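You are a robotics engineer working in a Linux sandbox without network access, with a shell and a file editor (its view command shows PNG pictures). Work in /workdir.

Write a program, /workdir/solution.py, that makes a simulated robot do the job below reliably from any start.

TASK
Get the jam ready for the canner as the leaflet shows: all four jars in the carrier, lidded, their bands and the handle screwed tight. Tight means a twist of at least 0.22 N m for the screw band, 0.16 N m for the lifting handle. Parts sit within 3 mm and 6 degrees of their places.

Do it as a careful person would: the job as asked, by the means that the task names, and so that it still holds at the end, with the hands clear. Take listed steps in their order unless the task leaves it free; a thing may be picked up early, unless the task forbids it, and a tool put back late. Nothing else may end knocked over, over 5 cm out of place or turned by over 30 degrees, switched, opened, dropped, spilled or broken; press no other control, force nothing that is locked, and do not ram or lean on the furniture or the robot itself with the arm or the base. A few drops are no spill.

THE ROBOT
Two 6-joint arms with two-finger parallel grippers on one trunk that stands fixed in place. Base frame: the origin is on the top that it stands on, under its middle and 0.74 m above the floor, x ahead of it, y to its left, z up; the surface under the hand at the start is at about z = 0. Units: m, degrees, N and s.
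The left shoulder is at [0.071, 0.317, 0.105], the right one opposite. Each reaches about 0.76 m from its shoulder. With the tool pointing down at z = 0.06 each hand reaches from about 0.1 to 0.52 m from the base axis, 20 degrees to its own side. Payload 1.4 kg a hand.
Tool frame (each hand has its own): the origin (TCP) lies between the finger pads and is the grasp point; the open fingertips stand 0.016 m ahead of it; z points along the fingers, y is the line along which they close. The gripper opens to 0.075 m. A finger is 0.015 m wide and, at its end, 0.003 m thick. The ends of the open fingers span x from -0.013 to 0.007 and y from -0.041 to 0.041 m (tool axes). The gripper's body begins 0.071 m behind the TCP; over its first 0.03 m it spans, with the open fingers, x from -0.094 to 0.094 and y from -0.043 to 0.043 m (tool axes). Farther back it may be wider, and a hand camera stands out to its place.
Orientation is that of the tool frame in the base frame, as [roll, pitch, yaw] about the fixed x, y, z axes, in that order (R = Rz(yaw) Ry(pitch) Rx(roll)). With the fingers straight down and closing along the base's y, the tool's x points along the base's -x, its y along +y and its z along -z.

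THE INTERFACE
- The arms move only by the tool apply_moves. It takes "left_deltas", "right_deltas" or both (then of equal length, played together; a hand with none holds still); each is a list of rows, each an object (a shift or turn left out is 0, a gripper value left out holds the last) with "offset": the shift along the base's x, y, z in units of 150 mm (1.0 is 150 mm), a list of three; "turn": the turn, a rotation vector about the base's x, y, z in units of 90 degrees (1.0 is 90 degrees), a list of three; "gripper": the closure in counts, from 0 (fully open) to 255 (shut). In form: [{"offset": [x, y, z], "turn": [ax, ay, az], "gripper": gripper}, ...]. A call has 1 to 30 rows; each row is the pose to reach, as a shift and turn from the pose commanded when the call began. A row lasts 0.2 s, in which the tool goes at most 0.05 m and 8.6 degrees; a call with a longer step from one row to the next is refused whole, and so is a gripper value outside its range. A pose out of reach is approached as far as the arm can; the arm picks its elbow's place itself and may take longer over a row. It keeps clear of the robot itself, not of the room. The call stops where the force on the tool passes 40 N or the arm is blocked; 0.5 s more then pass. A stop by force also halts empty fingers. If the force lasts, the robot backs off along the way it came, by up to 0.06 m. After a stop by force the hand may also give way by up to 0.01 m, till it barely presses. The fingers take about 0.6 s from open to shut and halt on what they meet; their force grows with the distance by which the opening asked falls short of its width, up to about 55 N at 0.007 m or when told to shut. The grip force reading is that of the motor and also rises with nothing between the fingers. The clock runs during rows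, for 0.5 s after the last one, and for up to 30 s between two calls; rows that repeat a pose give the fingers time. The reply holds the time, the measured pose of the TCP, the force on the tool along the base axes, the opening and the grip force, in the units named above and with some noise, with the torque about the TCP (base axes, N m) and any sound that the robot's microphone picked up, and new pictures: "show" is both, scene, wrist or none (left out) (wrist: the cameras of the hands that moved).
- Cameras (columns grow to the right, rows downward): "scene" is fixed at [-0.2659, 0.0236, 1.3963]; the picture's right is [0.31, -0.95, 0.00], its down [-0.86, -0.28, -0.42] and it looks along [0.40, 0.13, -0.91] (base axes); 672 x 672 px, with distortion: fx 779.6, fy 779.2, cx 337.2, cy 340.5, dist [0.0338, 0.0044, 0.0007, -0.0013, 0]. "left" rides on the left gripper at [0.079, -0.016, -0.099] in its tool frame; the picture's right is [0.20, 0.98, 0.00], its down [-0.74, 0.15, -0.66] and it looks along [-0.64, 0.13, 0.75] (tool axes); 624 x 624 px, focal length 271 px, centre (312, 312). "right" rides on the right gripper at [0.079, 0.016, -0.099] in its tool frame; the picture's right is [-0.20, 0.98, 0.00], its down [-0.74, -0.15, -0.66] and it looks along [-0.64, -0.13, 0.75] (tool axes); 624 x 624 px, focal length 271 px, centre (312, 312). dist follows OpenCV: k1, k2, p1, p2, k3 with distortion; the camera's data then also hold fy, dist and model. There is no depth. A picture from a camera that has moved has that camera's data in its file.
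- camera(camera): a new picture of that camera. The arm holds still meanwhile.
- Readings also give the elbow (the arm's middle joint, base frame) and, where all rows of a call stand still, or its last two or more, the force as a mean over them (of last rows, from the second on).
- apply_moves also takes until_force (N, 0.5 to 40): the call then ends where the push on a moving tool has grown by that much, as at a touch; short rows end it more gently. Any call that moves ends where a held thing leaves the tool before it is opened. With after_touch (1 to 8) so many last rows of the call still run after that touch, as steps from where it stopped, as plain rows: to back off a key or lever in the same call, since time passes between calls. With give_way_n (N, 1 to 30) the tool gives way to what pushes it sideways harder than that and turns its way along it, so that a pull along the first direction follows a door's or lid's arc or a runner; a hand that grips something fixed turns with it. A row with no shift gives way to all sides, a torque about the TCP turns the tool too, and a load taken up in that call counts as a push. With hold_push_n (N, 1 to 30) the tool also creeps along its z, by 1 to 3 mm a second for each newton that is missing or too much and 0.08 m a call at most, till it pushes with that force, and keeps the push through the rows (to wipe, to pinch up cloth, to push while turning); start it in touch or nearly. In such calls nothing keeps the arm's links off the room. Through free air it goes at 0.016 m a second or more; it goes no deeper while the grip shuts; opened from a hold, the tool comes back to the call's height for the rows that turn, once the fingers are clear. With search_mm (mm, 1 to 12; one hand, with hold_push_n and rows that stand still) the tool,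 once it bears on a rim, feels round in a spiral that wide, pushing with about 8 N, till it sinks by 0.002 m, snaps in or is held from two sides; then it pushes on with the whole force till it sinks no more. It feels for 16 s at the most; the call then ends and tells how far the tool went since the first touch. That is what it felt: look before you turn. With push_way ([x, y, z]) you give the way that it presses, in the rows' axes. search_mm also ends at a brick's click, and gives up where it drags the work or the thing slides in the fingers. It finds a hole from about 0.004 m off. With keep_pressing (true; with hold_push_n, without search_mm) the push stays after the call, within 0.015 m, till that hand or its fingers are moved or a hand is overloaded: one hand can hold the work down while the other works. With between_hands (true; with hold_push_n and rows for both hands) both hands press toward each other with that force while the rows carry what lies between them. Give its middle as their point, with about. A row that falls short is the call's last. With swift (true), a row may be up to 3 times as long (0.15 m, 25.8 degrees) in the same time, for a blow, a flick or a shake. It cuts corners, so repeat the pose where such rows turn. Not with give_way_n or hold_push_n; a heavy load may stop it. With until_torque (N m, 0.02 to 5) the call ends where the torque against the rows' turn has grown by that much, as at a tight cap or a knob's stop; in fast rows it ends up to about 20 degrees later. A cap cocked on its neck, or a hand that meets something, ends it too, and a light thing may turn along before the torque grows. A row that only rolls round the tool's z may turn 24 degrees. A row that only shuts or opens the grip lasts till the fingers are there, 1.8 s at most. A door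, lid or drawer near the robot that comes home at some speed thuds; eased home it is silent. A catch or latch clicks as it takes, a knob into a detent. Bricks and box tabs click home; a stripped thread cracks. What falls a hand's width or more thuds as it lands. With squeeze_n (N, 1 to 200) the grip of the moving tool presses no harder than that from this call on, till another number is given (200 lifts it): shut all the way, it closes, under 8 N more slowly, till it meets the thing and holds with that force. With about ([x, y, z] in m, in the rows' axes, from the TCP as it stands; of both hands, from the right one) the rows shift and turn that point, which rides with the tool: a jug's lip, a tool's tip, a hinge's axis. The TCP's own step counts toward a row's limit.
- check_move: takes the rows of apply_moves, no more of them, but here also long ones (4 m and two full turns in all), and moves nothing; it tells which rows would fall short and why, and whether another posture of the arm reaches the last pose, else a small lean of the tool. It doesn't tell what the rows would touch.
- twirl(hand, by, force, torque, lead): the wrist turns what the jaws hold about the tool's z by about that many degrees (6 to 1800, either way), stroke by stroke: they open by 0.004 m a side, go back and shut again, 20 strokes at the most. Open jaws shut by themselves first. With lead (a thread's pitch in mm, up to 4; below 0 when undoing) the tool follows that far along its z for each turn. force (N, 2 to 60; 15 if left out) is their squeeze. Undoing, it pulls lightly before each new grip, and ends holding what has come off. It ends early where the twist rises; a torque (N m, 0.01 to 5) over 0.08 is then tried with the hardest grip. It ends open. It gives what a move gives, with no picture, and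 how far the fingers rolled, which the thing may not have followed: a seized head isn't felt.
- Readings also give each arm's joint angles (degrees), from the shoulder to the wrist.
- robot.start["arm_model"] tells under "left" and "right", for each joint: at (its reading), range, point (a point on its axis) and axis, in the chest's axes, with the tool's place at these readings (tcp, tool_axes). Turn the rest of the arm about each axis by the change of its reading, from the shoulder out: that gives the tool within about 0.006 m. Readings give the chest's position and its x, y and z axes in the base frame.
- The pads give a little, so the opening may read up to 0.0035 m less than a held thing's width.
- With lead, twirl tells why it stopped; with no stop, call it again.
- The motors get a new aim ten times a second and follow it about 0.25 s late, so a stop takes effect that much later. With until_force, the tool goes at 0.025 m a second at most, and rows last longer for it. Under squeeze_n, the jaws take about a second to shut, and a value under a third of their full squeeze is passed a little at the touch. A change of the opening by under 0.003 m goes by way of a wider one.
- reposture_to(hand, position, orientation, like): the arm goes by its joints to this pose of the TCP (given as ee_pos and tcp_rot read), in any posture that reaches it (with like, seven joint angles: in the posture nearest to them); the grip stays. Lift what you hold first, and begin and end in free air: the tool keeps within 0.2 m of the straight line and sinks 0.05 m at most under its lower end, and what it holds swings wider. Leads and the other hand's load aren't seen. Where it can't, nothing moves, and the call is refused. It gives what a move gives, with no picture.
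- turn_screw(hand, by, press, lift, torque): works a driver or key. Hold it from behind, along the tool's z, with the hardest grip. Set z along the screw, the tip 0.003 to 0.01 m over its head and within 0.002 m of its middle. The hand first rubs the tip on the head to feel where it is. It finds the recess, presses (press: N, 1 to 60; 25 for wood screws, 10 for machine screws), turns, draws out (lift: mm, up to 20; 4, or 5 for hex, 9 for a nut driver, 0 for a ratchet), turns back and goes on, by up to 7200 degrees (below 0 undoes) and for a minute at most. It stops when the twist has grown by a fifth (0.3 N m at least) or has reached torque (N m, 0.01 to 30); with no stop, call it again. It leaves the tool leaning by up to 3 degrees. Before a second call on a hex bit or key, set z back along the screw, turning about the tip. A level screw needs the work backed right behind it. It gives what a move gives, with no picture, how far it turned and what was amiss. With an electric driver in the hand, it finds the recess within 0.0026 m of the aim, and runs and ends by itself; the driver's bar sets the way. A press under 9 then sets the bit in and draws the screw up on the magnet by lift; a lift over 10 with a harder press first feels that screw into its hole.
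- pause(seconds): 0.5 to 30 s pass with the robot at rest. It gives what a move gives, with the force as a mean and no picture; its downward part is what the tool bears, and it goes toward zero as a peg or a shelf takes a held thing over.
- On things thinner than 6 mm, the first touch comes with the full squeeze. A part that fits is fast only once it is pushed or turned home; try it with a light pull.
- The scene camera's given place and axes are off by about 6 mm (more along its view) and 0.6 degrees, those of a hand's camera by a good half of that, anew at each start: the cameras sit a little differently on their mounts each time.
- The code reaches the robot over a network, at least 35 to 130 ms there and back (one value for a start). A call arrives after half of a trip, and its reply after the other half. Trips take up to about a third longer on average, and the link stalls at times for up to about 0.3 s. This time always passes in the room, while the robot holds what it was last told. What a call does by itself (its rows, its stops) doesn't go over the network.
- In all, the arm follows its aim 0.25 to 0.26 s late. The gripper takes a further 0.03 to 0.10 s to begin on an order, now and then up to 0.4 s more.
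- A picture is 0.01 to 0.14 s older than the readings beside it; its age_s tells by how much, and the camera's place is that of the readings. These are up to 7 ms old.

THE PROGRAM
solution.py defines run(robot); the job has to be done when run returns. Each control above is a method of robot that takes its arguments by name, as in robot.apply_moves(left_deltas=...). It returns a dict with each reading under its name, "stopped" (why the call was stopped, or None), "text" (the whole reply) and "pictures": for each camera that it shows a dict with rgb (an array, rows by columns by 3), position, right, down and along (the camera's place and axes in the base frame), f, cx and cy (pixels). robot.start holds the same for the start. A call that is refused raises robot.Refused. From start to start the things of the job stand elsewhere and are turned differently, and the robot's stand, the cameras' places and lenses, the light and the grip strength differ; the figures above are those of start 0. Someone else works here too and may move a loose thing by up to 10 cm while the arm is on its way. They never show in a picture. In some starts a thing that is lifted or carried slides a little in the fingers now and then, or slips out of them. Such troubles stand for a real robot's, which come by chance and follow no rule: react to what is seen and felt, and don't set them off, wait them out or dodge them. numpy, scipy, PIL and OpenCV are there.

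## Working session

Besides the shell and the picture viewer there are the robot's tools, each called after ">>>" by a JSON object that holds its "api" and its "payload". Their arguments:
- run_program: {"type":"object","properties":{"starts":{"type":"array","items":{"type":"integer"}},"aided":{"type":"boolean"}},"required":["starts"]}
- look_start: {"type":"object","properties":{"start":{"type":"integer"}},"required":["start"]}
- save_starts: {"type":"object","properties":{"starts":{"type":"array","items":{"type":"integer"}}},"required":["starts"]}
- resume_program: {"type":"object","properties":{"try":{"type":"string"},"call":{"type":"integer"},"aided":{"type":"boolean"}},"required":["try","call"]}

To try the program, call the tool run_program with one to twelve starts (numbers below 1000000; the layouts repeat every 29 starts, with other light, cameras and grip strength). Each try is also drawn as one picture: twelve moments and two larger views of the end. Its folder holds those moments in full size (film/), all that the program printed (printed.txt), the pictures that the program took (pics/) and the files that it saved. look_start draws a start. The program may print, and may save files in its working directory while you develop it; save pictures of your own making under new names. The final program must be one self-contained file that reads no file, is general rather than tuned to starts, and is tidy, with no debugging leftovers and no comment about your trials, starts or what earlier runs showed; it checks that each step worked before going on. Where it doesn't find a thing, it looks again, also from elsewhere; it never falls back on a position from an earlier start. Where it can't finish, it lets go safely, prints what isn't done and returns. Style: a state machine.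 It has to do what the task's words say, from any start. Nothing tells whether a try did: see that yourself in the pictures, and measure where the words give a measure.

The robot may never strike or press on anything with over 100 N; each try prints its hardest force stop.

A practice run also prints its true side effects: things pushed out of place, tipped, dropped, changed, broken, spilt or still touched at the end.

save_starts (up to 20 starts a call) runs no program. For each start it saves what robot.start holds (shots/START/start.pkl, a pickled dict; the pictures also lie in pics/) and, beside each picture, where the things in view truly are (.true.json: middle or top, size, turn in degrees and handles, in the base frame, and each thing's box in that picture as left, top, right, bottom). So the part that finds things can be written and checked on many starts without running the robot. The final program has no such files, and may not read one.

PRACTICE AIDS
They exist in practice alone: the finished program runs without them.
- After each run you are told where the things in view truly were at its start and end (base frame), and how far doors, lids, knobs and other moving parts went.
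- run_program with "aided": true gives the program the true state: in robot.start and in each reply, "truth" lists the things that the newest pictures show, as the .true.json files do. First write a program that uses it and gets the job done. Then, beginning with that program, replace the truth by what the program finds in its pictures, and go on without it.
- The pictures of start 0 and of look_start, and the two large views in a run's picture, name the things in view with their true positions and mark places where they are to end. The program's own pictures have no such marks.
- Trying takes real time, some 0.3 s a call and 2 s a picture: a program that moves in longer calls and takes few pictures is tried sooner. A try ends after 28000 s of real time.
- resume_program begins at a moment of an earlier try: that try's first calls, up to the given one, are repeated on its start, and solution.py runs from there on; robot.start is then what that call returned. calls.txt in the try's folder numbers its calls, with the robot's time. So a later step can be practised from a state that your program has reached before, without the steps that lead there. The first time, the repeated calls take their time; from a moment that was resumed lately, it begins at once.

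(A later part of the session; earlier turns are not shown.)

```bash
cd /workdir/dev; cat s/c_view.py s/d_world.py; cat dbg.py | head -120
```

```text
# ---------------------------------------------------------------- seeing

CELL = 0.004
GRID = vector(*np.meshgrid(np.arange(-0.04, 0.8, CELL), np.arange(-0.9, 0.9, CELL), indexing="ij"), 0)
SIDES = polar(1, np.arange(48) * np.pi / 24)[:, :2]
EDGE_SPREAD = 0.35


def finger_corners(width, side):
    """The corners of one finger, in tool axes."""
    return np.array([[x, side * (width / 2 + y), z] for x, z, thickness in
                     ((0.007, 0.016, 0.004), (-0.009, 0.016, 0.004), (0.008, -0.071, 0.025), (-0.094, -0.071, 0.012))
                     for y in (0, thickness)])


def smooth(cells, size):
    return cv2.GaussianBlur(cells, (0, 0), size / CELL)


@dataclass
class Marks:
    """Points of a thing, and for each a line in the picture on which it was seen."""
    points: np.ndarray
    normals: np.ndarray
    offsets: np.ndarray
    noise: float
    on_outline: bool


class View:
    """One picture of a hand camera, with its colours taken against that of the table."""

    def __init__(self, arm, picture):
        self.arm, self.q = arm, arm.q + arm.slack
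        arm.belief.reset(arm.jitter, np.zeros(6), [0.0004] * 3 + [0.0015] * 3)
        self.focal, self.centre = picture["f"], np.array([picture["cx"], picture["cy"]]) - 0.5
        rgb = cv2.GaussianBlur(picture["rgb"].astype(np.float32), (0, 0), 0.7) + 4
        red, green, blue = rgb[::4, ::4].reshape(-1, 3).T
        teal = (green > 1.2 * red) & (blue > 1.15 * red) & (green > 60)
        if teal.mean() > 0.03:
            arm.table_colour = np.array([np.median(channel[teal]) for channel in (red, green, blue)], np.float32)
        self.rgb = rgb / arm.table_colour * np.float32([0.72, 1, 0.98])
        self.clear = self.past_the_hand()
        red, bright, blue = np.moveaxis(np.log(rgb / arm.table_colour), -1, 0)
        red, blue = red - bright, blue - bright
        grey = (red > 0.2) & (red < 0.47) & (abs(blue) < 0.17)
        colours = {"table": (red < 0.19) & (abs(blue) < 0.1) & (bright > -0.9), "red": (red > 0.47) & (blue > -0.22),
                   "gold": (red < 0.55) & (blue < -0.15), "wood": (red > 0.5) & (blue < -0.22),
                   "grey": grey & (bright > -0.6), "white": grey & (bright > 0.1),
                   "black": (red > 0.08) & (red < 0.5) & (abs(blue) < 0.2) & (bright < -0.3)}
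        self.colours = {name: np.float32(mask) * self.clear for name, mask in colours.items()}

    def past_the_hand(self):
        """The pixels that the hand doesn't hide."""
        clear = np.zeros(self.rgb.shape[:2], np.uint8)
        body = self.project(np.array([[0.008, 0.0, -0.064]]), self.arm.mount)[0, 1]
        clear[2:int(body), 2:-2] = 1
        for side in (1, -1):
            hull = cv2.convexHull(np.int32(self.project(finger_corners(self.arm.width, side), self.arm.mount)))
            cv2.fillConvexPoly(clear, hull, 0)
            cv2.polylines(clear, [hull], True, 0, 12)
        return np.float32(clear)

    def tool(self, x):
        position, axes = self.arm.pose(self.q, x)
        return position + x[..., self.arm.jitter[:3]], rot(x[..., self.arm.jitter[3:]]) @ axes

    def camera(self, x=None):
        x = self.arm.belief.x if x is None else x
        (position, axes), errors, (offset, turn) = self.tool(x), x[..., self.arm.errors], self.arm.mount
        return position + apply(axes, offset + errors[..., 9:12]), axes @ rot(errors[..., 12:15]) @ turn

    def project(self, points, camera=None):
        origin, axes = camera or self.camera()
        local = (points - origin[..., None, :]) @ axes
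        return local[..., :2] / np.maximum(local[..., 2:], 1e-3) * self.focal + self.centre

    @staticmethod
    def sample(image, pixels):
        return cv2.remap(image, np.float32(np.clip(pixels, -9, 9999)), None, cv2.INTER_LINEAR)

    def from_above(self, image, height):
        """An image laid out over GRID, as if all that it shows were at that height."""
        return self.sample(image, self.project(GRID + UP * height))

    def share(self, image, point, radius):
        """The mean of an image over a level disc."""
        disc = point + polar(radius * np.sqrt([[0.1], [0.3], [0.5], [0.7], [0.9]]), np.arange(12) * np.pi / 6)
        return self.sample(image, self.project(disc)).mean()

    def hints(self, kind):
        """Places on the table where the picture has a patch of this kind's colour and size."""
        mask = np.uint8(self.colours[kind.colour])
        cv2.drawContours(mask, cv2.findContours(mask, cv2.RETR_EXTERNAL, cv2.CHAIN_APPROX_SIMPLE)[0], -1, 1, cv2.FILLED)
        cells = np.mean([self.from_above(np.float32(mask), height) for _, height in kind.rings], 0)
        middle = smooth(cells, 0.55 * kind.radius)
        score = middle - smooth(cells, 1.3 * kind.radius)
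        peaks = (score == cv2.dilate(score, np.ones((9, 9)))) & (middle > 0.3) & (score > 0.1)
        return GRID[peaks][np.argsort(-score[peaks])]

    def trace(self, kind, foot, axes=np.eye(3), reach=0.3):
        """Follow the outline of a thing that is about there.

        Gives its marks and the share of the whole outline that was seen against its backdrop, or None.
        """
        rings = np.vstack([polar(radius, np.arange(96) * np.pi / 48, height) for radius, height in kind.rings])
        pixels = self.project(foot + rings @ axes.T)
        outermost = (pixels @ SIDES.T).argmax(0)
        points, pixels = rings[outermost], pixels[outermost]
        size = np.ptp(pixels, axis=0).min() / 2
        if not 5 < size < 260:
            return None
        contrasts = np.broadcast_to(kind.contrast, (len(kind.rings), 3))[outermost // 96]
        shape = np.c_[SIDES, np.ones(len(SIDES))]
        for steps in (int(np.clip(reach * size, 4, 14)), 3):
            along = np.arange(-2 * steps - 4, 2 * steps + 5)
            rays = pixels[:, None] + along[:, None] * SIDES[:, None]
            values = apply(self.sample(self.rgb, rays), contrasts)
            drop = (np.roll(values, 1, 1) - np.roll(values, -1, 1)) * (self.sample(self.clear, rays) > 0.99)
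            drop[:, [0, -1]] = 0
            moves = np.array(list(product(range(-steps, steps + 1), range(-steps, steps + 1),
                                          range(-steps // 2, steps // 2 + 1))))
            columns = np.int32(np.round(moves @ shape.T)) - along[0]
            move = moves[np.clip(drop, 0, 0.2)[np.arange(len(SIDES)), columns].sum(1).argmax()]
            ways = shape @ move
            pixels = pixels + move[:2] + move[2] * SIDES
        peak = np.where(abs(along - ways[:, None]) < 2.2, drop, -1).argmax(1).clip(1, len(along) - 2)
        before, top, after = (drop[np.arange(len(SIDES)), peak + k] for k in (-1, 0, 1))
        found = (top > 0.05) & (top >= np.maximum(before, after)) & (before != 0) & (after != 0)
        gaps = along[peak] + (after - before) / np.maximum(2 * (2 * top - before - after), 1e-6) - ways
        shape = np.c_[shape, SIDES[:, 0] * SIDES[:, 1], SIDES[:, 0] ** 2 - SIDES[:, 1] ** 2]
        for limit in (1.2, 0.8):
            if found.sum() < 12:
                return None
            found &= abs(gaps - shape @ np.linalg.lstsq(shape[found], gaps[found], rcond=0.05)[0]) < limit
        pixels = pixels + gaps[:, None] * SIDES
        behind = sum(self.sample(self.colours[name], (pixels + 4 * SIDES)[None])[0] for name in kind.backdrop)
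        return Marks(points[found], SIDES[found], (pixels * SIDES).sum(1)[found], 0.7, True), (found & (behind > 0.5)).mean()

    def collar(self, foot, axes=np.eye(3), reach=16, faintest=0.25):
        """The mark of the bright collar between socket and shaft, of a handle that is about there; or None."""
        middle, facing = foot + axes[:, 2] * COLLAR_HEIGHT, bearing(axes.T @ (self.camera()[0] - foot))
        shifts = np.array(list(product(np.arange(-reach, reach + 0.1, 0.5), repeat=2)))

        def steps(*sides):
            first, second = (self.sample(self.rgb[..., 0], self.project(middle + side.reshape(-1, 3) @ axes.T) + shifts[:, None])
                             for side in sides)
            return np.tanh(4 * np.log((first + 0.01) / (second + 0.01)))

        arc, flanks = facing + rad(np.arange(-60, 61, 15)), facing + rad([[-90], [90]])
        rims = np.minimum(steps(polar(0.0063, arc, 0), polar(0.007, arc, -0.0025)).mean(1),
                          steps(polar(0.0047, arc, 0.0013), polar(0.0035, arc, 0.0035)).mean(1))
        radii, heights = np.repeat([0.007, 0.004], 6), np.r_[np.linspace(-0.014, -0.002, 6), np.linspace(0.008, 0.028, 6)]
        scores = rims + 2 * abs(steps(polar(radii - 0.0006, flanks, heights), polar(radii + 0.0006, flanks, heights))).mean(1)
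        if rims[scores.argmax()] < faintest:
            return None
        return Marks(np.tile(UP * COLLAR_HEIGHT, (2, 1)), np.eye(2), self.project(middle[None])[0] + shifts[scores.argmax()], 0.6, False)

    def trace_part(self, kind, foot):
        """Trace a part on the table. A knob with a clear collar under it counts whatever lies behind it."""
        traced = self.trace(kind, foot)
        if kind is HANDLE and traced and len(traced[0].points) > 36 and self.collar(foot, reach=6, faintest=0.75):
            return traced[0], len(traced[0].points) / len(SIDES)
        return traced

    def misses(self, marks, foot, axes, camera, spread):
        """How far the marks of a thing at this pose lie off their lines; its outline seems wider by `spread` pixels."""
        pixels = self.project(foot[..., None, :] + marks.points @ undo(axes), camera)
        return ((pixels * marks.normals).sum(-1) + spread * marks.on_outline - marks.offsets) / marks.noise

    def measure(self, kind, foot):
        """Where a part that should stand at that place is, and whether that is crooked; None if it isn't made out."""
        traced = self.trace(kind, foot)
        if traced is None or len(traced[0].points) < 20:
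            return None
        fit, camera, middle = Belief(), self.camera(), UP * kind.grip_height
        index = fit.add(np.zeros(7), np.r_[[0.005] * 3, rad([5, 5, 0]), EDGE_SPREAD])
        fit.update(index, lambda x: self.misses(traced[0], foot + middle + x[:, :3] - rot(x[:, 3:6]) @ middle,
                                                rot(x[:, 3:6]), camera, x[:, 6:]))
        return foot + fit.x[:3], norm(fit.x[:3].clip([-1, -1, 0])) > 0.003 or norm(fit.x[3:5]) > rad(7)

    def shows(self, kind, foot):
        """Whether the colour of this kind is where a thing standing there would have it."""
        return self.share(self.colours[kind.colour], foot + UP * kind.grip_height, kind.radius) > kind.cover

    def spots(self):
        """The middles of small dark spots."""
        grey = self.rgb.mean(2)
        dark = 1 - grey / cv2.morphologyEx(grey, cv2.MORPH_CLOSE, cv2.getStructuringElement(cv2.MORPH_ELLIPSE, (23, 23)))
        _, labels, stats, _ = cv2.connectedComponentsWithStats(np.uint8((dark > 0.3) * self.clear))
        middles = []
        for label, (x, y, width, height, area) in enumerate(stats):
            if 4 < area < 300 and area > 0.55 * width * height and max(width, height) < 2.5 * min(width, height):
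                box = np.s_[y - 2:y + height + 2, x - 2:x + width + 2]
                spot = np.uint8(labels[box] == label)
                weights = np.clip(dark[box] / (dark[box] * spot).max() - 0.2, 0, 0.6) * cv2.dilate(spot, np.ones((3, 3)))
                sums = cv2.moments(weights)
                middles.append((sums["m10"] / sums["m00"] + x - 2, sums["m01"] / sums["m00"] + y - 2))
        return np.array(middles).reshape(-1, 2)


# ---------------------------------------------------------------- what stands where

CREEP = np.array([0.002, 0.002, rad(1.5)])    # how far the carrier may shift and turn under the work
ARM_PLAY = np.r_[rad([0.05, 0.1, 0.1, 0.2, 0.2, 0.2]), [0.0015] * 3, np.zeros(8)]


@dataclass(eq=False)
class Thing:
    """A loose part that stands at this level."""
    kind: Kind
    index: np.ndarray
    level: float = 0.0
    clearest: float = 0.0
    seen_in: View = None


class World:
    """The map of the table, kept up to date from the pictures."""

    def __init__(self, robot):
        self.belief = Belief()
        self.arms = [Arm(robot, name, self.belief) for name in ("left", "right")]
        self.arms[0].other, self.arms[1].other = self.arms[::-1]
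        self.carrier = self.belief.add(np.zeros(3), [1.0, 1.0, 1.0])   # x, y and turn
        self.grip = self.belief.add(np.zeros(6), np.zeros(6))          # the held part's place and turn in the hand
        self.spread = self.belief.add([0.0], [0.0])
        self.carrier_seen_in = self.held = self.leaflet = None
        self.attuned = set()    # the arms that have seen the carrier's dots
        self.loose, self.seated = [], {kind: set() for kind in PARTS}
        self.bare, self.paper = np.zeros(GRID.shape[:2], bool), np.zeros(GRID.shape[:2], bool)

    def foot(self, thing):
        return at(self.belief.x[thing.index], thing.level)

    def centre(self):
        return at(self.belief.x[self.carrier], 0)

    def seat(self, kind, number):
        """The point on the table under a part's place on the carrier."""
        turn = self.belief.x[self.carrier[2]] + (2 * number + 1) * np.pi / 4
        return self.centre() + polar(0 if kind is HANDLE else POCKET_CIRCLE, turn)

    def lane(self, heading):
        """The nearest heading from which the carrier's dots are seen between the jars."""
        return heading + wrap(4 * (self.belief.x[self.carrier[2]] - heading)) / 4

    def empty_seats(self, kind):
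        return [number for number in range(1 if kind is HANDLE else 4) if number not in self.seated[kind]]

    def missing(self):
        """How many parts are neither seated nor known on the table."""
        return sum(max(len(self.empty_seats(kind)) - len(self.parts(kind)), 0) for kind in PARTS)

    def parts(self, kind):
        return [thing for thing in self.loose if thing.kind is kind]

    def forget(self, thing):
        self.loose = [other for other in self.loose if other is not thing]

    def fit(self, view, marks, index, pose, play=None):
        """Take in the marks of a thing whose pose(states) rests on the states at index.

        With play they are beyond doubt: if they don't fit, the thing has crept by that much or the arm is a little off.
        """
        def residual(x):
            return view.misses(marks, *pose(x), view.camera(x), x[:, self.spread])

        self.belief.reset(self.spread, 0.0, EDGE_SPREAD)
        index = np.r_[view.arm.errors, view.arm.jitter, self.spread, index]
        return (self.belief.update(index, residual, gate=5) or play is not None
                and self.belief.update(index, residual, gate=4, play=np.r_[ARM_PLAY, np.zeros(6), EDGE_SPREAD, play]))

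    def dots_seen(self, view):
        return self.carrier_seen_in is view and view.arm in self.attuned

    def fit_standing(self, view, marks, index, play=None):
        return self.fit(view, marks, index, lambda x: (at(x[:, index], 0), np.eye(3)), play)
< truncated lines 279-297 >
...       self.carrier_seen_in = view
        marks, change = self.match_dots(view, spots, rad(np.arange(-45, 45, 0.5)), 3)
        if len(marks.points) >= 2 * 5:
            if not self.attuned:
                self.belief.reset(self.carrier[2:], self.belief.x[self.carrier[2]] + change, rad(30))
            self.fit_dots(view, marks, 5)

    def match_dots(self, view, spots, changes, reach):
        """Lay the pattern over the spots, turned by one of the changes and shifted by up to `reach` pixels."""
        pattern = self.centre() + DOTS @ undo(about(2, self.belief.x[self.carrier[2]] + changes))
        ways = np.vstack([spots, [-99, -99]]) - view.project(pattern)[:, :, None]
        trials = np.vstack([np.argwhere(norm(ways, axis=-1) < reach), [0, 0, -1]])
        gaps = norm(ways[trials[:, 0]] - ways[tuple(trials.T)][:, None, None], axis=-1)[..., :-1]
        best = (np.clip(1 - gaps.min(-1, initial=9) / 4, 0, 1).sum(1) - norm(ways[tuple(trials.T)], axis=1) / 30).argmax()
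        dots, matches = np.nonzero(gaps[best] < 3)
        return (Marks(np.repeat(DOTS[dots], 2, 0), np.tile(np.eye(2), (len(dots), 1)), spots[matches].ravel(), 0.3, False),
                changes[trials[best, 0]])

    def fit_dots(self, view, marks, fewest):
        def pose(x):
            return at(x[:, self.carrier], 0), about(2, x[:, self.carrier[2]])

        count = len(marks.points) // 2
        if count < fewest or not self.fit(view, marks, self.carrier, pose, CREEP if count >= 5 else None):
            return False
        self.attuned.add(view.arm)
        self.carrier_seen_in = view
        return True

    def find_parts(self, view, kind):
        known, taken = self.parts(kind), []
        places = [foot for foot in [*map(self.foot, known), *view.hints(kind)]
                  if norm(foot - view.camera()[0]) < 0.5 and span(foot - self.centre()) > CARRIER.radius
                  and min(span(foot), *(span(foot - arm.base) for arm in self.arms)) > 0.07]
        traces = [(*traced, foot) for foot in places if (traced := view.trace_part(kind, foot))]
        for marks, share, foot in sorted(traces, key=lambda trace: -trace[1]):
            thing = next((thing for thing in known if span(self.foot(thing) - foot) < 0.055), None)
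            if share < (0.25 if thing and len(marks.points) > 32 else 0.42) or any(span(foot - other) < 0.055 for other in taken):
                continue
            taken.append(foot)
            marks.noise += 12 * (1 - share) ** 2
            if thing is None or not self.fit_standing(view, marks, thing.index):
                index = self.belief.add(foot[:2], [0.03, 0.03]) if share > (0.7 if thing else 0.55) else None
                if index is None or not self.fit_standing(view, marks, index, np.zeros(2) if thing else None):
                    continue
                if thing is None:
                    thing = Thing(kind, index)
                    self.loose.append(thing)
                thing.index = index
            if kind is HANDLE and (collar := view.collar(self.foot(thing))):
                self.fit_standing(view, collar, thing.index)
            thing.clearest, thing.seen_in = max(thing.clearest, share), view

    def map_table(self, view):
        """Note the parts in view, drop those whose place is seen empty or taken, and note where the table is bare."""
        for kind in PARTS:
            self.find_parts(view, kind)
        origin, table = view.camera()[0], view.colours["table"]
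        self.loose = [thing for thing in self.loose if thing.seen_in is view or norm(self.foot(thing) - origin) > 0.45
                      or view.share(table, self.foot(thing) + UP * thing.kind.grip_height, 0.7 * thing.kind.radius) < 0.8]
        self.loose = [thing for thing in self.loose if not any(
            other.clearest > thing.clearest and span(self.foot(other) - self.foot(thing)) < 0.035 for other in self.loose)]
        near = norm(GRID - origin, axis=-1) < 0.55
        self.bare |= near & (view.from_above(table, 0) > 0.9)
        self.paper |= near & (view.from_above(view.colours["grey"], 0) > 0.9)

    def find_leaflet(self):
        """Fit the leaflet's lower edge: paper behind it, bare table before it and at both ends."""
        signs = np.float32(self.paper & ~self.bare) - self.bare
        offsets = CELL * vector(*np.meshgrid(np.arange(-30, 31), np.arange(-66, 67), indexing="ij"), 0)
        best = 0.3
        for turn in rad(np.arange(-25, 26, 2.5)):
            depth, along, _ = np.moveaxis(offsets @ about(2, turn), -1, 0)
            strip = (abs(depth) < 0.025) & (abs(along) < LEAFLET_WIDTH / 2 + 0.04)
            pattern = np.float32(strip * np.where((depth > 0) & (abs(along) < LEAFLET_WIDTH / 2), 1, -1))
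            score = cv2.filter2D(signs, -1, pattern, borderType=cv2.BORDER_CONSTANT) / strip.sum() * (GRID[..., 0] > 0.35)
            if score.max() > best:
                best, self.leaflet = score.max(), (GRID.reshape(-1, 3)[score.argmax()], turn)

    def take(self, arm, thing):
        """The arm's jaws have closed on this part."""
        position, axes = arm.pose()
        point = axes.T @ (self.foot(thing) + UP * thing.kind.grip_height - position) * [1, 0, 1]
        self.hold(thing.kind, point, heading_and_lean(axes)[1])
        self.forget(thing)

    def hold(self, kind, point, lean):
        """A part is upright between jaws of that lean, with its gripped middle at this point in tool axes."""
        self.belief.reset(self.grip, np.r_[point, 0, lean, 0], np.r_[0.002, 0.0003, 0.002, rad([0.6, 0.6, 0])])
        self.held = kind

    def in_hand(self, x=None):
        """The held part's foot and axes in the tool's frame."""
        grip = (self.belief.x if x is None else x)[..., self.grip]
        axes = about(0, grip[..., 3]) @ DOWN @ about(1, grip[..., 4])
        return grip[..., :3] - axes[..., 2] * self.held.grip_height, axes

    def carried(self, position, axes, x=None):
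        foot, turn = self.in_hand(x)
        return position + apply(axes, foot), axes @ turn

    def find_held(self, view):
        """See how the held part sits in the hand; if not as thought, it has slid."""
        def pose(x):
            return self.carried(*view.tool(x), x)

        for slide, reach in ((0.0004, 0.1), (0.005, 0.35)):
            self.belief.loosen(self.grip, [0.0002 + slide / 2, 0, slide, 0, 0.004 + 6 * slide, 0])
            traced = view.trace(self.held, *pose(self.belief.x), reach)
            found = bool(traced) and len(traced[0].points) >= 12 and self.fit(view, traced[0], self.grip, pose)
            if self.held is HANDLE:
                collar = view.collar(*pose(self.belief.x))
                found = bool(collar) and self.fit(view, collar, self.grip, pose)
            if found:
                return True
        return False

    def posts(self, but=None):
        """What stands about, save at one place, as upright cylinders: x, y, radius and height."""
        posts = [(*self.foot(thing)[:2], thing.kind.radius, thing.kind.height) for thing in self.loose]
        posts += [(*self.seat(kind, number)[:2], kind.radius, kind.home + kind.height)
                  for kind in PARTS for number in self.seated[kind]]
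        posts = [post for post in posts if but is None or span(np.array(post[:2]) - but[:2]) > 0.01]
        return np.array(posts + [(0, 0, 0.065, 1), (*self.centre()[:2], CARRIER.radius, POCKET_TOP)])




# ================= debugging tail (development only)
import pickle,builtins,traceback,base64,zlib,os,time as _time,copy
np.set_printoptions(precision=1,suppress=True,linewidth=220)
_out=open('out.txt','w');_log=[];_T={};_G={'calls':0,'time':0,'views':[],'last':None}
def dp(*a): builtins.print(*a,file=_out,flush=True)
def print(*a): builtins.print(*a);dp('!!',*a)
TN={'jar carrier':CARRIER,'jam jar':JAR,'jar lid':LID,'screw band':BAND,'lifting handle':HANDLE}
def tr(kind,p):
    c=[t for t in (_G['last'] or {}).get('truth',[]) if TN.get(t['name']) is kind]
    if not c: return None
    t=min(c,key=lambda t:span(np.array(t['centre'])-p));f=np.array(t['centre'])-UP*{CARRIER:.013,JAR:.035,LID:.0075,BAND:.0105,HANDLE:.062}[kind]
    return (f,t['tilt'],t['yaw']) if span(f-p)<.06 else None
class Spy:
    def __init__(s,r): s.r=r;s.Refused=r.Refused;s.start=r.start
    def __getattr__(s,n):
        def f(**k):
            _G['calls']+=1;o=getattr(s.r,n)(**k)
            if 'time' in o and 'left_ee_pos' in o: _G['time']=o['time']
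            if o.get('pictures'): _G['last']=o
            _log.append((n,k,{x:v for x,v in o.items() if x!='pictures'}))
            ex=[l for l in o['text'].split('\n') if l.strip() and not l.startswith(('left_','right_','chest','time','left joints','right joints','truth','picture'))]
            if ex and not (len(ex)==1 and ex[0].startswith('stops so far')): dp('    text',_G['calls'],ex)
            return o
        return f
_V=View.__init__
def _vi(s,arm,pic):
    _V(s,arm,pic);_G['views'].append(dict(call=_G['calls'],hand=arm.name,q=s.q,width=arm.width,jpg=cv2.imencode('.png',pic['rgb'][:440])[1] if KEEP else None,f=pic['f'],truth=_G['last'].get('truth'),x=arm.belief.x.copy(),state=_G.get('state'),mount=arm.mount,table=arm.table_colour,job=_G['info']()))
View.__init__=_vi
def truth_seat(kind,n,W):
    c=tr(CARRIER,W.centre())
    if c is None: return None
    S=[at(c[0],0)+polar(0 if kind is HANDLE else .066,rad(c[2]+45+90*k)) for k in range(4)]
    return min(S,key=lambda s:span(s-W.seat(kind,n)))
def snap(job,state):
    W=job.world;keep=[(t,t.seen_in) for t in W.loose];j=copy.copy(job)
    class P(pickle.Pickler):
        def persistent_id(s,o): return 'robot' if isinstance(o,Spy) else 'view' if isinstance(o,View) else ('kind',o.name) if isinstance(o,Kind) else ('cls',o.__name__) if isinstance(o,type) and o.__name__ in('Job','World','Arm','Belief','Planner','Errand','Thing') else None
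    import io;b=io.BytesIO();P(b).dump(job)
    open(f"snap_{_G['calls']:04d}_{state}.b64",'w').write(base64.b64encode(zlib.compress(b.getvalue())).decode())
def unsnap(s,robot):
    class U(pickle.Unpickler):
        def persistent_load(s,p): return robot if p=='robot' else 'view' if p=='view' else globals()[p[1]] if p[0]=='cls' else globals()[p[1].upper()]
    import io;return U(io.BytesIO(zlib.decompress(base64.b64decode(s)))).load()
def wrap_state(name):
    f=getattr(Job,name)
    def g(s):
        _G['state']=name;W=s.world
        if name in('choose','engage','carry','tighten'): snap(s,name)
        if STOP and STOP(s,name): return None
        n=f(s);e=s.errand;m=''
        try:
            if name=='calibrate' or name=='survey':
                for a in W.arms:
                    x=W.belief.x[a.errors];sd=np.sqrt(np.diag(W.belief.cov)[a.errors]);m+=f'\n   {a.name[0]} {deg(x[:6])} {x[6:12]*1e3} sd {deg(sd[:6])} {sd[6:12]*1e3}'
                m+=f'\n   missing {W.missing()} n {len(W.loose)} C {W.centre()*1e3} leaflet {W.leaflet and (W.leaflet[0]*1e3,deg(W.leaflet[1]))}'
            elif name=='choose' and e and n==s.approach:
                f0=W.foot(e.thing);t=s.planner.target(e);a=e.arm
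                m=f'=== {e.thing.kind.name} {a.name} lean {deg(e.lean):.0f} from {f0[:2]*1e3} r{span(f0-a.base)*1e3:.0f} roll {deg(e.pick_heading-bearing(f0-a.base)):.0f} to {e.seat} {t[:2]*1e3} r{span(t-a.base)*1e3:.0f} roll {deg(e.place_heading-bearing(t-a.base)):.0f} stroke {e.stroke and deg(np.array([*e.stroke,*e.firm_stroke])-bearing(t-a.base))} {e.side} cost {e.cost:.1f}'
            elif name=='approach':
                t=tr(e.thing.kind,W.foot(e.thing));m=f'seen-true {t and (W.foot(e.thing)-t[0])*1e3}'
            elif name in('lift','carry') and W.held:
                p,R=W.carried(*e.arm.pose());t=tr(W.held,p);g=W.belief.x[W.grip]
                m=f'w {e.arm.width} grip {g[:3]*1e3} tilt {deg(g[3:5]-[0,e.lean])} sd {np.sqrt(np.diag(W.belief.cov)[W.grip[:3]])*1e3} held {_G.get("held")}'
                if t:
                    if name=='carry' and e.seat is not None and (S:=truth_seat(W.held,e.seat,W)) is not None: m+=f' REL {((p-W.seat(W.held,e.seat))-(t[0]-S))*1e3} dots {_G.get("dots") is _G["view"]} car {W.carrier_seen_in is _G["view"]}'
                    else: m+=f' abs {(p-t[0])*1e3}'
                    m+=f' truetilt {t[1]}'
            elif name=='place' and W.held:
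                m=f'off {(W.carried(*e.arm.pose())[0]-s.planner.target(e))*1e3} F {e.arm.force} -> {n.__name__}'
            elif name=='check' and e.seat is not None:
                k=e.thing.kind;p=at(s.planner.target(e),k.home);t=tr(k,p);S=truth_seat(k,e.seat,W);M=_G.pop('M',None)
                m=f'share {_G.pop("sh",None)} measured {M and ((M[0]-p)*1e3,bool(M[1]))} true {t and S is not None and ((t[0]-at(S,k.home))*1e3,t[1])} {yaws(s)}'
            elif name in('screw','regrip','tighten','engage'):
                m=f'turned {deg(e.turned):.0f} w {e.arm.width} '+' '.join(_G.pop('tw',[]))
            elif name=='tug': m=f'{_G.pop("ln",None)}'
            elif name=='recover': m=f'-> {n.__name__}'
        except Exception: m=traceback.format_exc()
        dp(f"[{_G['calls']} {_G['time']:.0f}s] {name}",m)
        return n
    g.__name__=name;setattr(Job,name,g)
for _n in ('start seek_carrier calibrate survey choose approach grasp lift carry place engage screw tug regrip tighten release check refit recover finish '+MORE).split(): wrap_state(_n)
_fd=World.fit_dots
def _fd2(s,v,*a):
    r=_fd(s,v,*a)
    if r: _G['dots']=v
    return r
World.fit_dots=_fd2
_fh=World.find_held
def _fh2(s,v): _G['view']=v;r=_fh(s,v);_G['held']=r;return r
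World.find_held=_fh2
def yaws(s):
    e=s.errand;k=e.thing.kind
    if not k.thread: return ''
    p=s.planner.target(e);a=tr(k,p);b=tr(JAR if k is BAND else CARRIER,p)
    return f'yaw {a and a[2]} below {b and b[2]} diff {a and b and (a[2]-b[2])%360}'
_turn=Job.turn
def _turn2(s,angle,press=0,side=0,**k):
    a=s.errand.arm;K=s.errand.thing.kind
    if YAWS and _G['state']=='tighten' and not press and 'truth' in _G['last']:
        s.robot.camera(camera=a.name);p=s.planner.target(s.errand);c=tr(CARRIER,s.world.centre());j=tr(JAR,p);S=truth_seat(K,s.errand.seat,s.world)
        _G.setdefault('tw',[]).append(yaws(s)+f' car {c and (c[0][:2]*1e3,c[2])} jar {j and S is not None and ((j[0]-S)*1e3,j[1])} gaps {deg(a.aim-a.q)}')
    _turn(s,angle,press,side,**k)
    if press>5:
        off=(s.world.carried(*a.pose())[0]-s.planner.target(s.errand))*1e3
        _G.setdefault('tw',[]).append(f'[{deg(s.errand.turned):.0f} {a.force[2]:.0f}/{span(a.force):.0f} M{a.moment[2]:.2f} z{off[2]:.0f}]')
Job.turn=_turn2
_me=View.measure
def _me2(s,k,f): _G['M']=_me(s,k,f);return _G['M']
View.measure=_me2
_sh=View.shows
def _sh2(s,k,f): _G['sh']=round(float(s.share(s.colours[k.colour],f+UP*k.grip_height,k.radius)),2);return _sh(s,k,f)
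View.shows=_sh2
_ln=Arm.line
def _ln2(s,p,R,*a,**k):
    z=s.pose()[0][2];r=_ln(s,p,R,*a,**k)
    if _G['state']=='tug': _G['ln']=(round((s.pose()[0][2]-z)*1e3,1),s.force)
    return r
Arm.line=_ln2
```

View /tmp/m0.png

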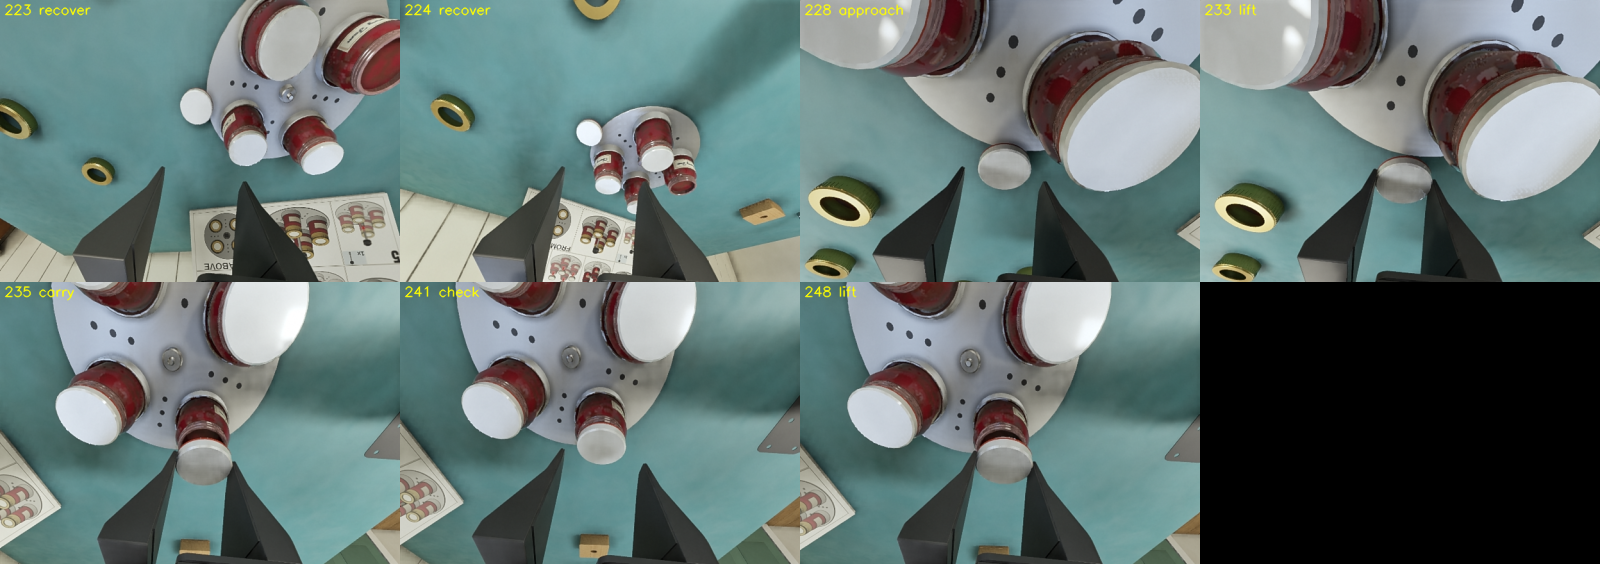

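```bash
cd /workdir; grep -n "" runs/032_start12/out.txt | sed -n '/^[0-9]*:\[22[0-9] /,/^[0-9]*:\[28[0-9] /p' | cut -c1-260 | head -50; echo; grep -n "robot's body\|===" runs/032_start62/out.txt | cut -c1-330 | tail -50; cat /tmp/q2.py
```

```text
122:[224 599s] recover -> choose
123:[224 599s] choose === lid left lean 0 from [370.  184.8] r331 roll -70 to 1 [334.9 360.6] r282 roll 70 stroke None 0.0 cost 2.3
124:[228 612s] approach seen-true [ 2.8  1.9 -2.5]
125:     settle [-0.2 -2.   1.4] -> [ 0.2 -0.7  1.5] [-0.1 -0.2  0.7] 1
126:     settle [ 0.2 -0.1  2.1] -> [0.3 0.2 0.7] [-0.1 -0.2 -0.8] 1
127:[232 620s] grasp 
128:[233 623s] lift w 0.0435 grip [-3.7  0.3 15.8] tilt [0.2 1.4] sd [0.7 0.2 1. ] held True abs [ 2.4 -2.1 -6.2] truetilt 10
129:[235 633s] carry w 0.0435 grip [-2.8  0.6 14.6] tilt [0.3 2.3] sd [0.5 0.2 0.9] held True REL [-0.8  3.2 -4.7] dots True car True truetilt 8
130:     settle [ 0.3 -0.2 -0.5] -> [ 0.3 -0.2 -0.5] [ 0.2 -0.1 -0. ] 0
131:[238 637s] place off [-1.6 -0.1 -0.4] F [ 0.3 -0.6  4.7] -> release
132:[240 639s] release 
133:!! The lid sits crooked.
134:[243 650s] check share 0.97 measured (array([ 0.2, -2.1,  0.1]), True) true (array([-1. , -2.2,  2. ]), 12) 
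135:[245 658s] refit 
136:     settle [0.4 1.9 0.4] -> [0.4 1.9 0.4] [ 0.  -0.4  0.4] 0
137:     settle [ 0.8  0.3 -0. ] -> [ 0.8  0.3 -0. ] [-0.  -0.2  0.1] 0
138:[247 662s] grasp 
139:[248 664s] lift w 0.0435 grip [-1.9  0.  16.3] tilt [0.1 0.9] sd [0.6 0.2 1.1] held True abs [ 2.9  6.3 -7. ] truetilt 13
140:[249 667s] carry w 0.0435 grip [-2.3  0.2 16.8] tilt [0.3 1.3] sd [0.5 0.1 0.9] held True REL [-0.   3.5 -7. ] dots True car True truetilt 12
141:     settle [ 0.3  0.9 -0.1] -> [ 0.   0.5 -0. ] [-0.2 -0.2 -0.3] 1
142:[253 673s] place off [-1.1  1.5 -4.6] F [0.8 1.1 5.1] -> release
143:[255 676s] release 
144:!! The lid sits crooked.
145:[258 687s] check share 0.95 measured (array([ 0.2, -2.6,  0.1]), True) true (array([-1. , -2.2,  2. ]), 11) 
146:[260 694s] refit 
147:     settle [ 0.5  0.8 -1.1] -> [ 0.5  0.8 -1.1] [ 0.1 -0.3  0. ] 0
148:     settle [ 0.3  0.2 -0.8] -> [ 0.3  0.2 -0.8] [ 0.  -0.4  0.3] 0
149:[262 698s] grasp 
150:[263 700s] lift w 0.0435 grip [-1.9  0.2 14.2] tilt [-0.1  0.7] sd [0.6 0.2 1. ] held True abs [ 3.3  4.7 -6.3] truetilt 11
151:[264 703s] carry w 0.0435 grip [-2.2  0.4 13. ] tilt [-0.6  3. ] sd [0.5 0.1 0.9] held True REL [-1.   2.5 -4.6] dots True car True truetilt 10
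152:     settle [ 1.6  0.3 -1.5] -> [ 0.1  0.5 -1.6] [-0.1  0.1 -1.8] 1
153:[268 709s] place off [-0.5  0.3 -0.8] F [2.2 1.3 4. ] -> release
154:[270 711s] release 
155:!! The lid sits crooked.
156:[274 723s] check share 0.95 measured (array([ 0.6, -3. ,  0.2]), True) true (array([ 0. , -3.2,  3. ]), 14) 
157:[276 731s] refit 
158:     settle [ 0.7 -2.1 -1.1] -> [ 0.1 -1.3 -1.2] [ 0.  -0.2 -0.1] 1
159:     settle [ 0.8 -0.1 -0.3] -> [ 0.8 -0.1 -0.3] [-0.  -0.2  0.1] 0
160:[279 736s] grasp 
161:[280 739s] lift w 0.0435 grip [-2.7  0.2 15.9] tilt [0.3 0.9] sd [0.6 0.2 1. ] held True abs [ 3.   6.  -7.5] truetilt 14

22:[49 174s] choose === jar left lean 15 from [180.4 436.7] r182 roll 30 to 2 [256.9 108.8] r274 roll 0 stroke None 0.0 cost -1.7
33:[66 216s] choose === jar left lean 15 from [393.2 370.9] r341 roll 0 to 0 [283.  238.3] r231 roll -10 stroke None 0.0 cost -1.1
44:[82 254s] choose === jar left lean 8 from [109.2 559.9] r265 roll 0 to 1 [205.3 186.7] r184 roll 10 stroke None 0.0 cost -0.7
55:[101 300s] choose === lid left lean 22 from [439.  -27.8] r501 roll 0 to 3 [334.6 160.6] r308 roll 0 stroke None 0.0 cost -1.3
57:[105 314s] choose === lid left lean 22 from [ 262.8 -171.6] r513 roll 0 to 2 [256.9 108.8] r274 roll 0 stroke None 0.0 cost -1.1
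68:[123 355s] choose === lid left lean 22 from [467.8  43.5] r482 roll 30 to 3 [334.6 160.4] r308 roll 0 stroke None 0.0 cost -0.9
79:[146 407s] choose === lid right lean 15 from [ 388.5 -210.7] r340 roll 0 to None [312.  -4.] r389 roll 0 stroke None 0.0 cost -0.6
90:[162 449s] choose === lid left lean 15 from [311.8  -3.8] r395 roll 10 to 1 [205.5 186.3] r185 roll 10 stroke None 0.0 cost -2.2
101:[182 503s] choose === lid left lean 35 from [60.3 95.5] r205 roll -50 to 0 [283.2 238.1] r232 roll 10 stroke None 0.0 cost 0.2
112:[199 546s] choose === band left lean 15 from [223.8 -31.5] r370 roll 0 to 2 [257.2 108.6] r275 roll 0 stroke [ 90. -90.  50. -30.] -22 cost -1.0
135:[254 661s] choose === band left lean 15 from [355.8 -80.9] r482 roll 0 to 3 [334.4 159.2] r308 roll 0 stroke [ 90. -90.  50. -30.] -22 cost -0.3
158:[311 778s] choose === band right lean -12 from [ 166.2 -315.5] r107 roll -40 to None [136. -52.] r259 roll 0 stroke None 0.0 cost 3.7
169:[327 820s] choose === band left lean 8 from [133.3 -55.9] r363 roll 0 to 0 [283.  236.9] r232 roll 0 stroke [ 90. -90.  40. -50.] 22 cost -0.0
192:[389 952s] choose === band left lean -24 from [  23.2 -150.6] r452 roll 100 to None [152.  -4.] r318 roll 70 stroke None 0.0 cost 8.7
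193:    text 393 ["left hand out of reach, approached as far as the arm can: row 4 (row 4: the arm would meet the robot's body; short by 0.005 m and 0.0 degrees)"]
196:[397 973s] choose === band left lean -24 from [  22.6 -150. ] r452 roll 100 to None [152.  -4.] r318 roll 70 stroke None 0.0 cost 8.1
197:    text 400 ["left hand out of reach, approached as far as the arm can: row 4 (row 4: the arm would meet the robot's body; short by 0.004 m and 0.0 degrees)"]
200:[404 988s] choose === band right lean -24 from [  22.9 -150.2] r154 roll -60 to None [200. -52.] r285 roll -70 stroke None 0.0 cost 7.8
201:    text 411 ["right hand out of reach, approached as far as the arm can: row 3 (row 3: the arm would meet the robot's body; short by 0.004 m and 0.0 degrees)"]
204:[416 1028s] choose === band left lean -24 from [  23.5 -150.8] r452 roll 100 to None [152.  -4.] r318 roll 70 stroke None 0.0 cost 10.3
205:    text 423 ["left hand out of reach, approached as far as the arm can: row 4 (row 4: the arm would meet the robot's body; short by 0.006 m and 0.0 degrees)"]
208:[427 1060s] choose === band left lean -34 from [  23.2 -150.7] r452 roll 100 to None [200. -52.] r379 roll 90 stroke None 0.0 cost 9.1
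209:    text 430 ["left hand out of reach, approached as far as the arm can: row 5 (row 5: the arm would meet the robot's body; short by 0.017 m and 0.0 degrees)"]
212:[434 1073s] choose === band right lean -24 from [  21.5 -150.2] r155 roll -60 to None [200. -52.] r285 roll -70 stroke None 0.0 cost 9.1
213:    text 441 ["right hand out of reach, approached as far as the arm can: row 3 (row 3: the arm would meet the robot's body; short by 0.009 m and 1.0 degrees)"]
216:[446 1114s] choose === band left lean -24 from [  23.5 -150.9] r452 roll 100 to None [152.  -4.] r318 roll 70 stroke None 0.0 cost 11.4
217:    text 453 ["left hand out of reach, approached as far as the arm can: row 5 (row 5: the arm would meet the robot's body; short by 0.015 m and 0.0 degrees)"]
220:[457 1147s] choose === band left lean -34 from [  23.  -150.8] r452 roll 100 to None [200. -52.] r379 roll 90 stroke None 0.0 cost 10.1
221:    text 460 ["left hand out of reach, approached as far as the arm can: row 4 (row 4: the arm would meet the robot's body; short by 0.004 m and 0.0 degrees)"]
224:[464 1160s] choose === band right lean -24 from [  21.7 -150.1] r155 roll -60 to None [200. -52.] r285 roll -70 stroke None 0.0 cost 10.1
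225:    text 471 ["right hand out of reach, approached as far as the arm can: row 3 (row 3: the arm would meet the robot's body; short by 0.009 m and 0.0 degrees)"]
228:[476 1199s] choose === band left lean -24 from [  22.9 -150.9] r452 roll 100 to None [152.  -4.] r318 roll 70 stroke None 0.0 cost 12.5
229:    text 483 ["left hand out of reach, approached as far as the arm can: row 5 (row 5: the arm would meet the robot's body; short by 0.015 m and 0.0 degrees)"]
232:[487 1231s] choose === band left lean -34 from [  23.2 -150.8] r452 roll 100 to None [200. -52.] r379 roll 90 stroke None 0.0 cost 11.1
233:    text 490 ["left hand out of reach, approached as far as the arm can: row 4 (row 4: the arm would meet the robot's body; short by 0.004 m and 0.0 degrees)"]
236:[494 1244s] choose === band left lean -24 from [  22.7 -150.6] r452 roll 100 to None [152.  -4.] r318 roll 70 stroke None 0.0 cost 16.2
237:    text 497 ["left hand out of reach, approached as far as the arm can: row 4 (row 4: the arm would meet the robot's body; short by 0.004 m and 0.0 degrees)"]
240:[501 1258s] choose === band left lean -34 from [  23.2 -150.9] r452 roll 100 to None [136. -52.] r360 roll 90 stroke None 0.0 cost 13.7
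241:    text 504 ["left hand out of reach, approached as far as the arm can: row 5 (row 5: the arm would meet the robot's body; short by 0.018 m and 0.0 degrees)"]
244:[508 1271s] choose === band left lean -34 from [  22.  -149.9] r451 roll 100 to None [200. -52.] r379 roll 90 stroke None 0.0 cost 13.1
245:    text 511 ["left hand out of reach, approached as far as the arm can: row 4 (row 4: the arm would meet the robot's body; short by 0.003 m and 0.0 degrees)"]
248:[515 1285s] choose === band right lean -24 from [  21.7 -150.1] r155 roll -60 to None [200. -52.] r285 roll -70 stroke None 0.0 cost 11.2
251:    text 523 ["right hand out of reach, approached as far as the arm can: row 1 (row 1: the arm would meet the robot's body; short by 0.01 m and 0.0 degrees)"]
254:[527 1324s] choose === band left lean -24 from [  23.6 -151.4] r453 roll 100 to None [152.  -4.] r318 roll 70 stroke None 0.0 cost 14.4
255:    text 534 ["left hand out of reach, approached as far as the arm can: row 5 (row 5: the arm would meet the robot's body; short by 0.018 m and 0.0 degrees)"]
258:[538 1357s] choose === band left lean -34 from [  23.5 -151.1] r453 roll 100 to None [200. -52.] r379 roll 90 stroke None 0.0 cost 14.1
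259:    text 541 ["left hand out of reach, approached as far as the arm can: row 4 (row 4: the arm would meet the robot's body; short by 0.005 m and 0.0 degrees)"]
262:[545 1370s] choose === band right lean -24 from [  22.2 -150.6] r154 roll -60 to None [200. -52.] r285 roll -70 stroke None 0.0 cost 12.2
273:[563 1422s] choose === band left lean 8 from [200.1 -53. ] r380 roll -50 to 1 [204.3 189.2] r182 roll -40 stroke [ 90. -90.  50. -10.] -22 cost -0.4
299:[632 1564s] choose === handle left lean 22 from [403.7 583.5] r446 roll -30 to 0 [268.8 174.7] r243 roll -27 stroke [ 80. -90.   0. -90.] 0 cost 0.0
import sys,pickle,numpy as np
sys.path.insert(0,'/workdir/dev')
src=open('/workdir/dev/s/a_geom.py').read()
exec(src)
np.set_printoptions(precision=1,suppress=True,linewidth=220)
run,lo,hi,name=sys.argv[1],int(sys.argv[2]),int(sys.argv[3]),sys.argv[4]
log,_=pickle.load(open(f'/workdir/runs/{run}/log.pkl','rb'))
base=np.array([.06,.3*(1 if name=='left' else -1),0])
aim=None
def rd(o):
    ax=Rotation.from_euler('xyz',o[name+'_tcp_rot'],degrees=True).as_matrix();return np.array(o[name+'_ee_pos']),ax
P=None
for i,(n,k,o) in enumerate(log,1):
    if name+'_ee_pos' not in o: continue
    p,ax=rd(o);q=inverse(base,p,ax)
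    if P is None: P=(p,ax);continue
    rows=k.get(name+'_deltas')
    aims=[]
    if rows:
        for r in rows: aims.append((P[0]+.15*np.array(r['offset']),rot(np.array(r['turn'])*rad(90))@P[1]))
        P=aims[-1]
    if n=='reposture_to' and k['hand']==name: P=(p,ax)
    if lo<=i<=hi:
        print(i,n,'q',deg(q),'F',np.array(o[name+'_ft_force']),'M',o[name+'_moment'],o.get('stopped'))
        if '-v' in sys.argv:
            for a in aims: print('      aim-q',deg(inverse(base,*a)-q))
        elif aims: print('      aim-q',deg(inverse(base,*aims[-1])-q),len(aims))
```

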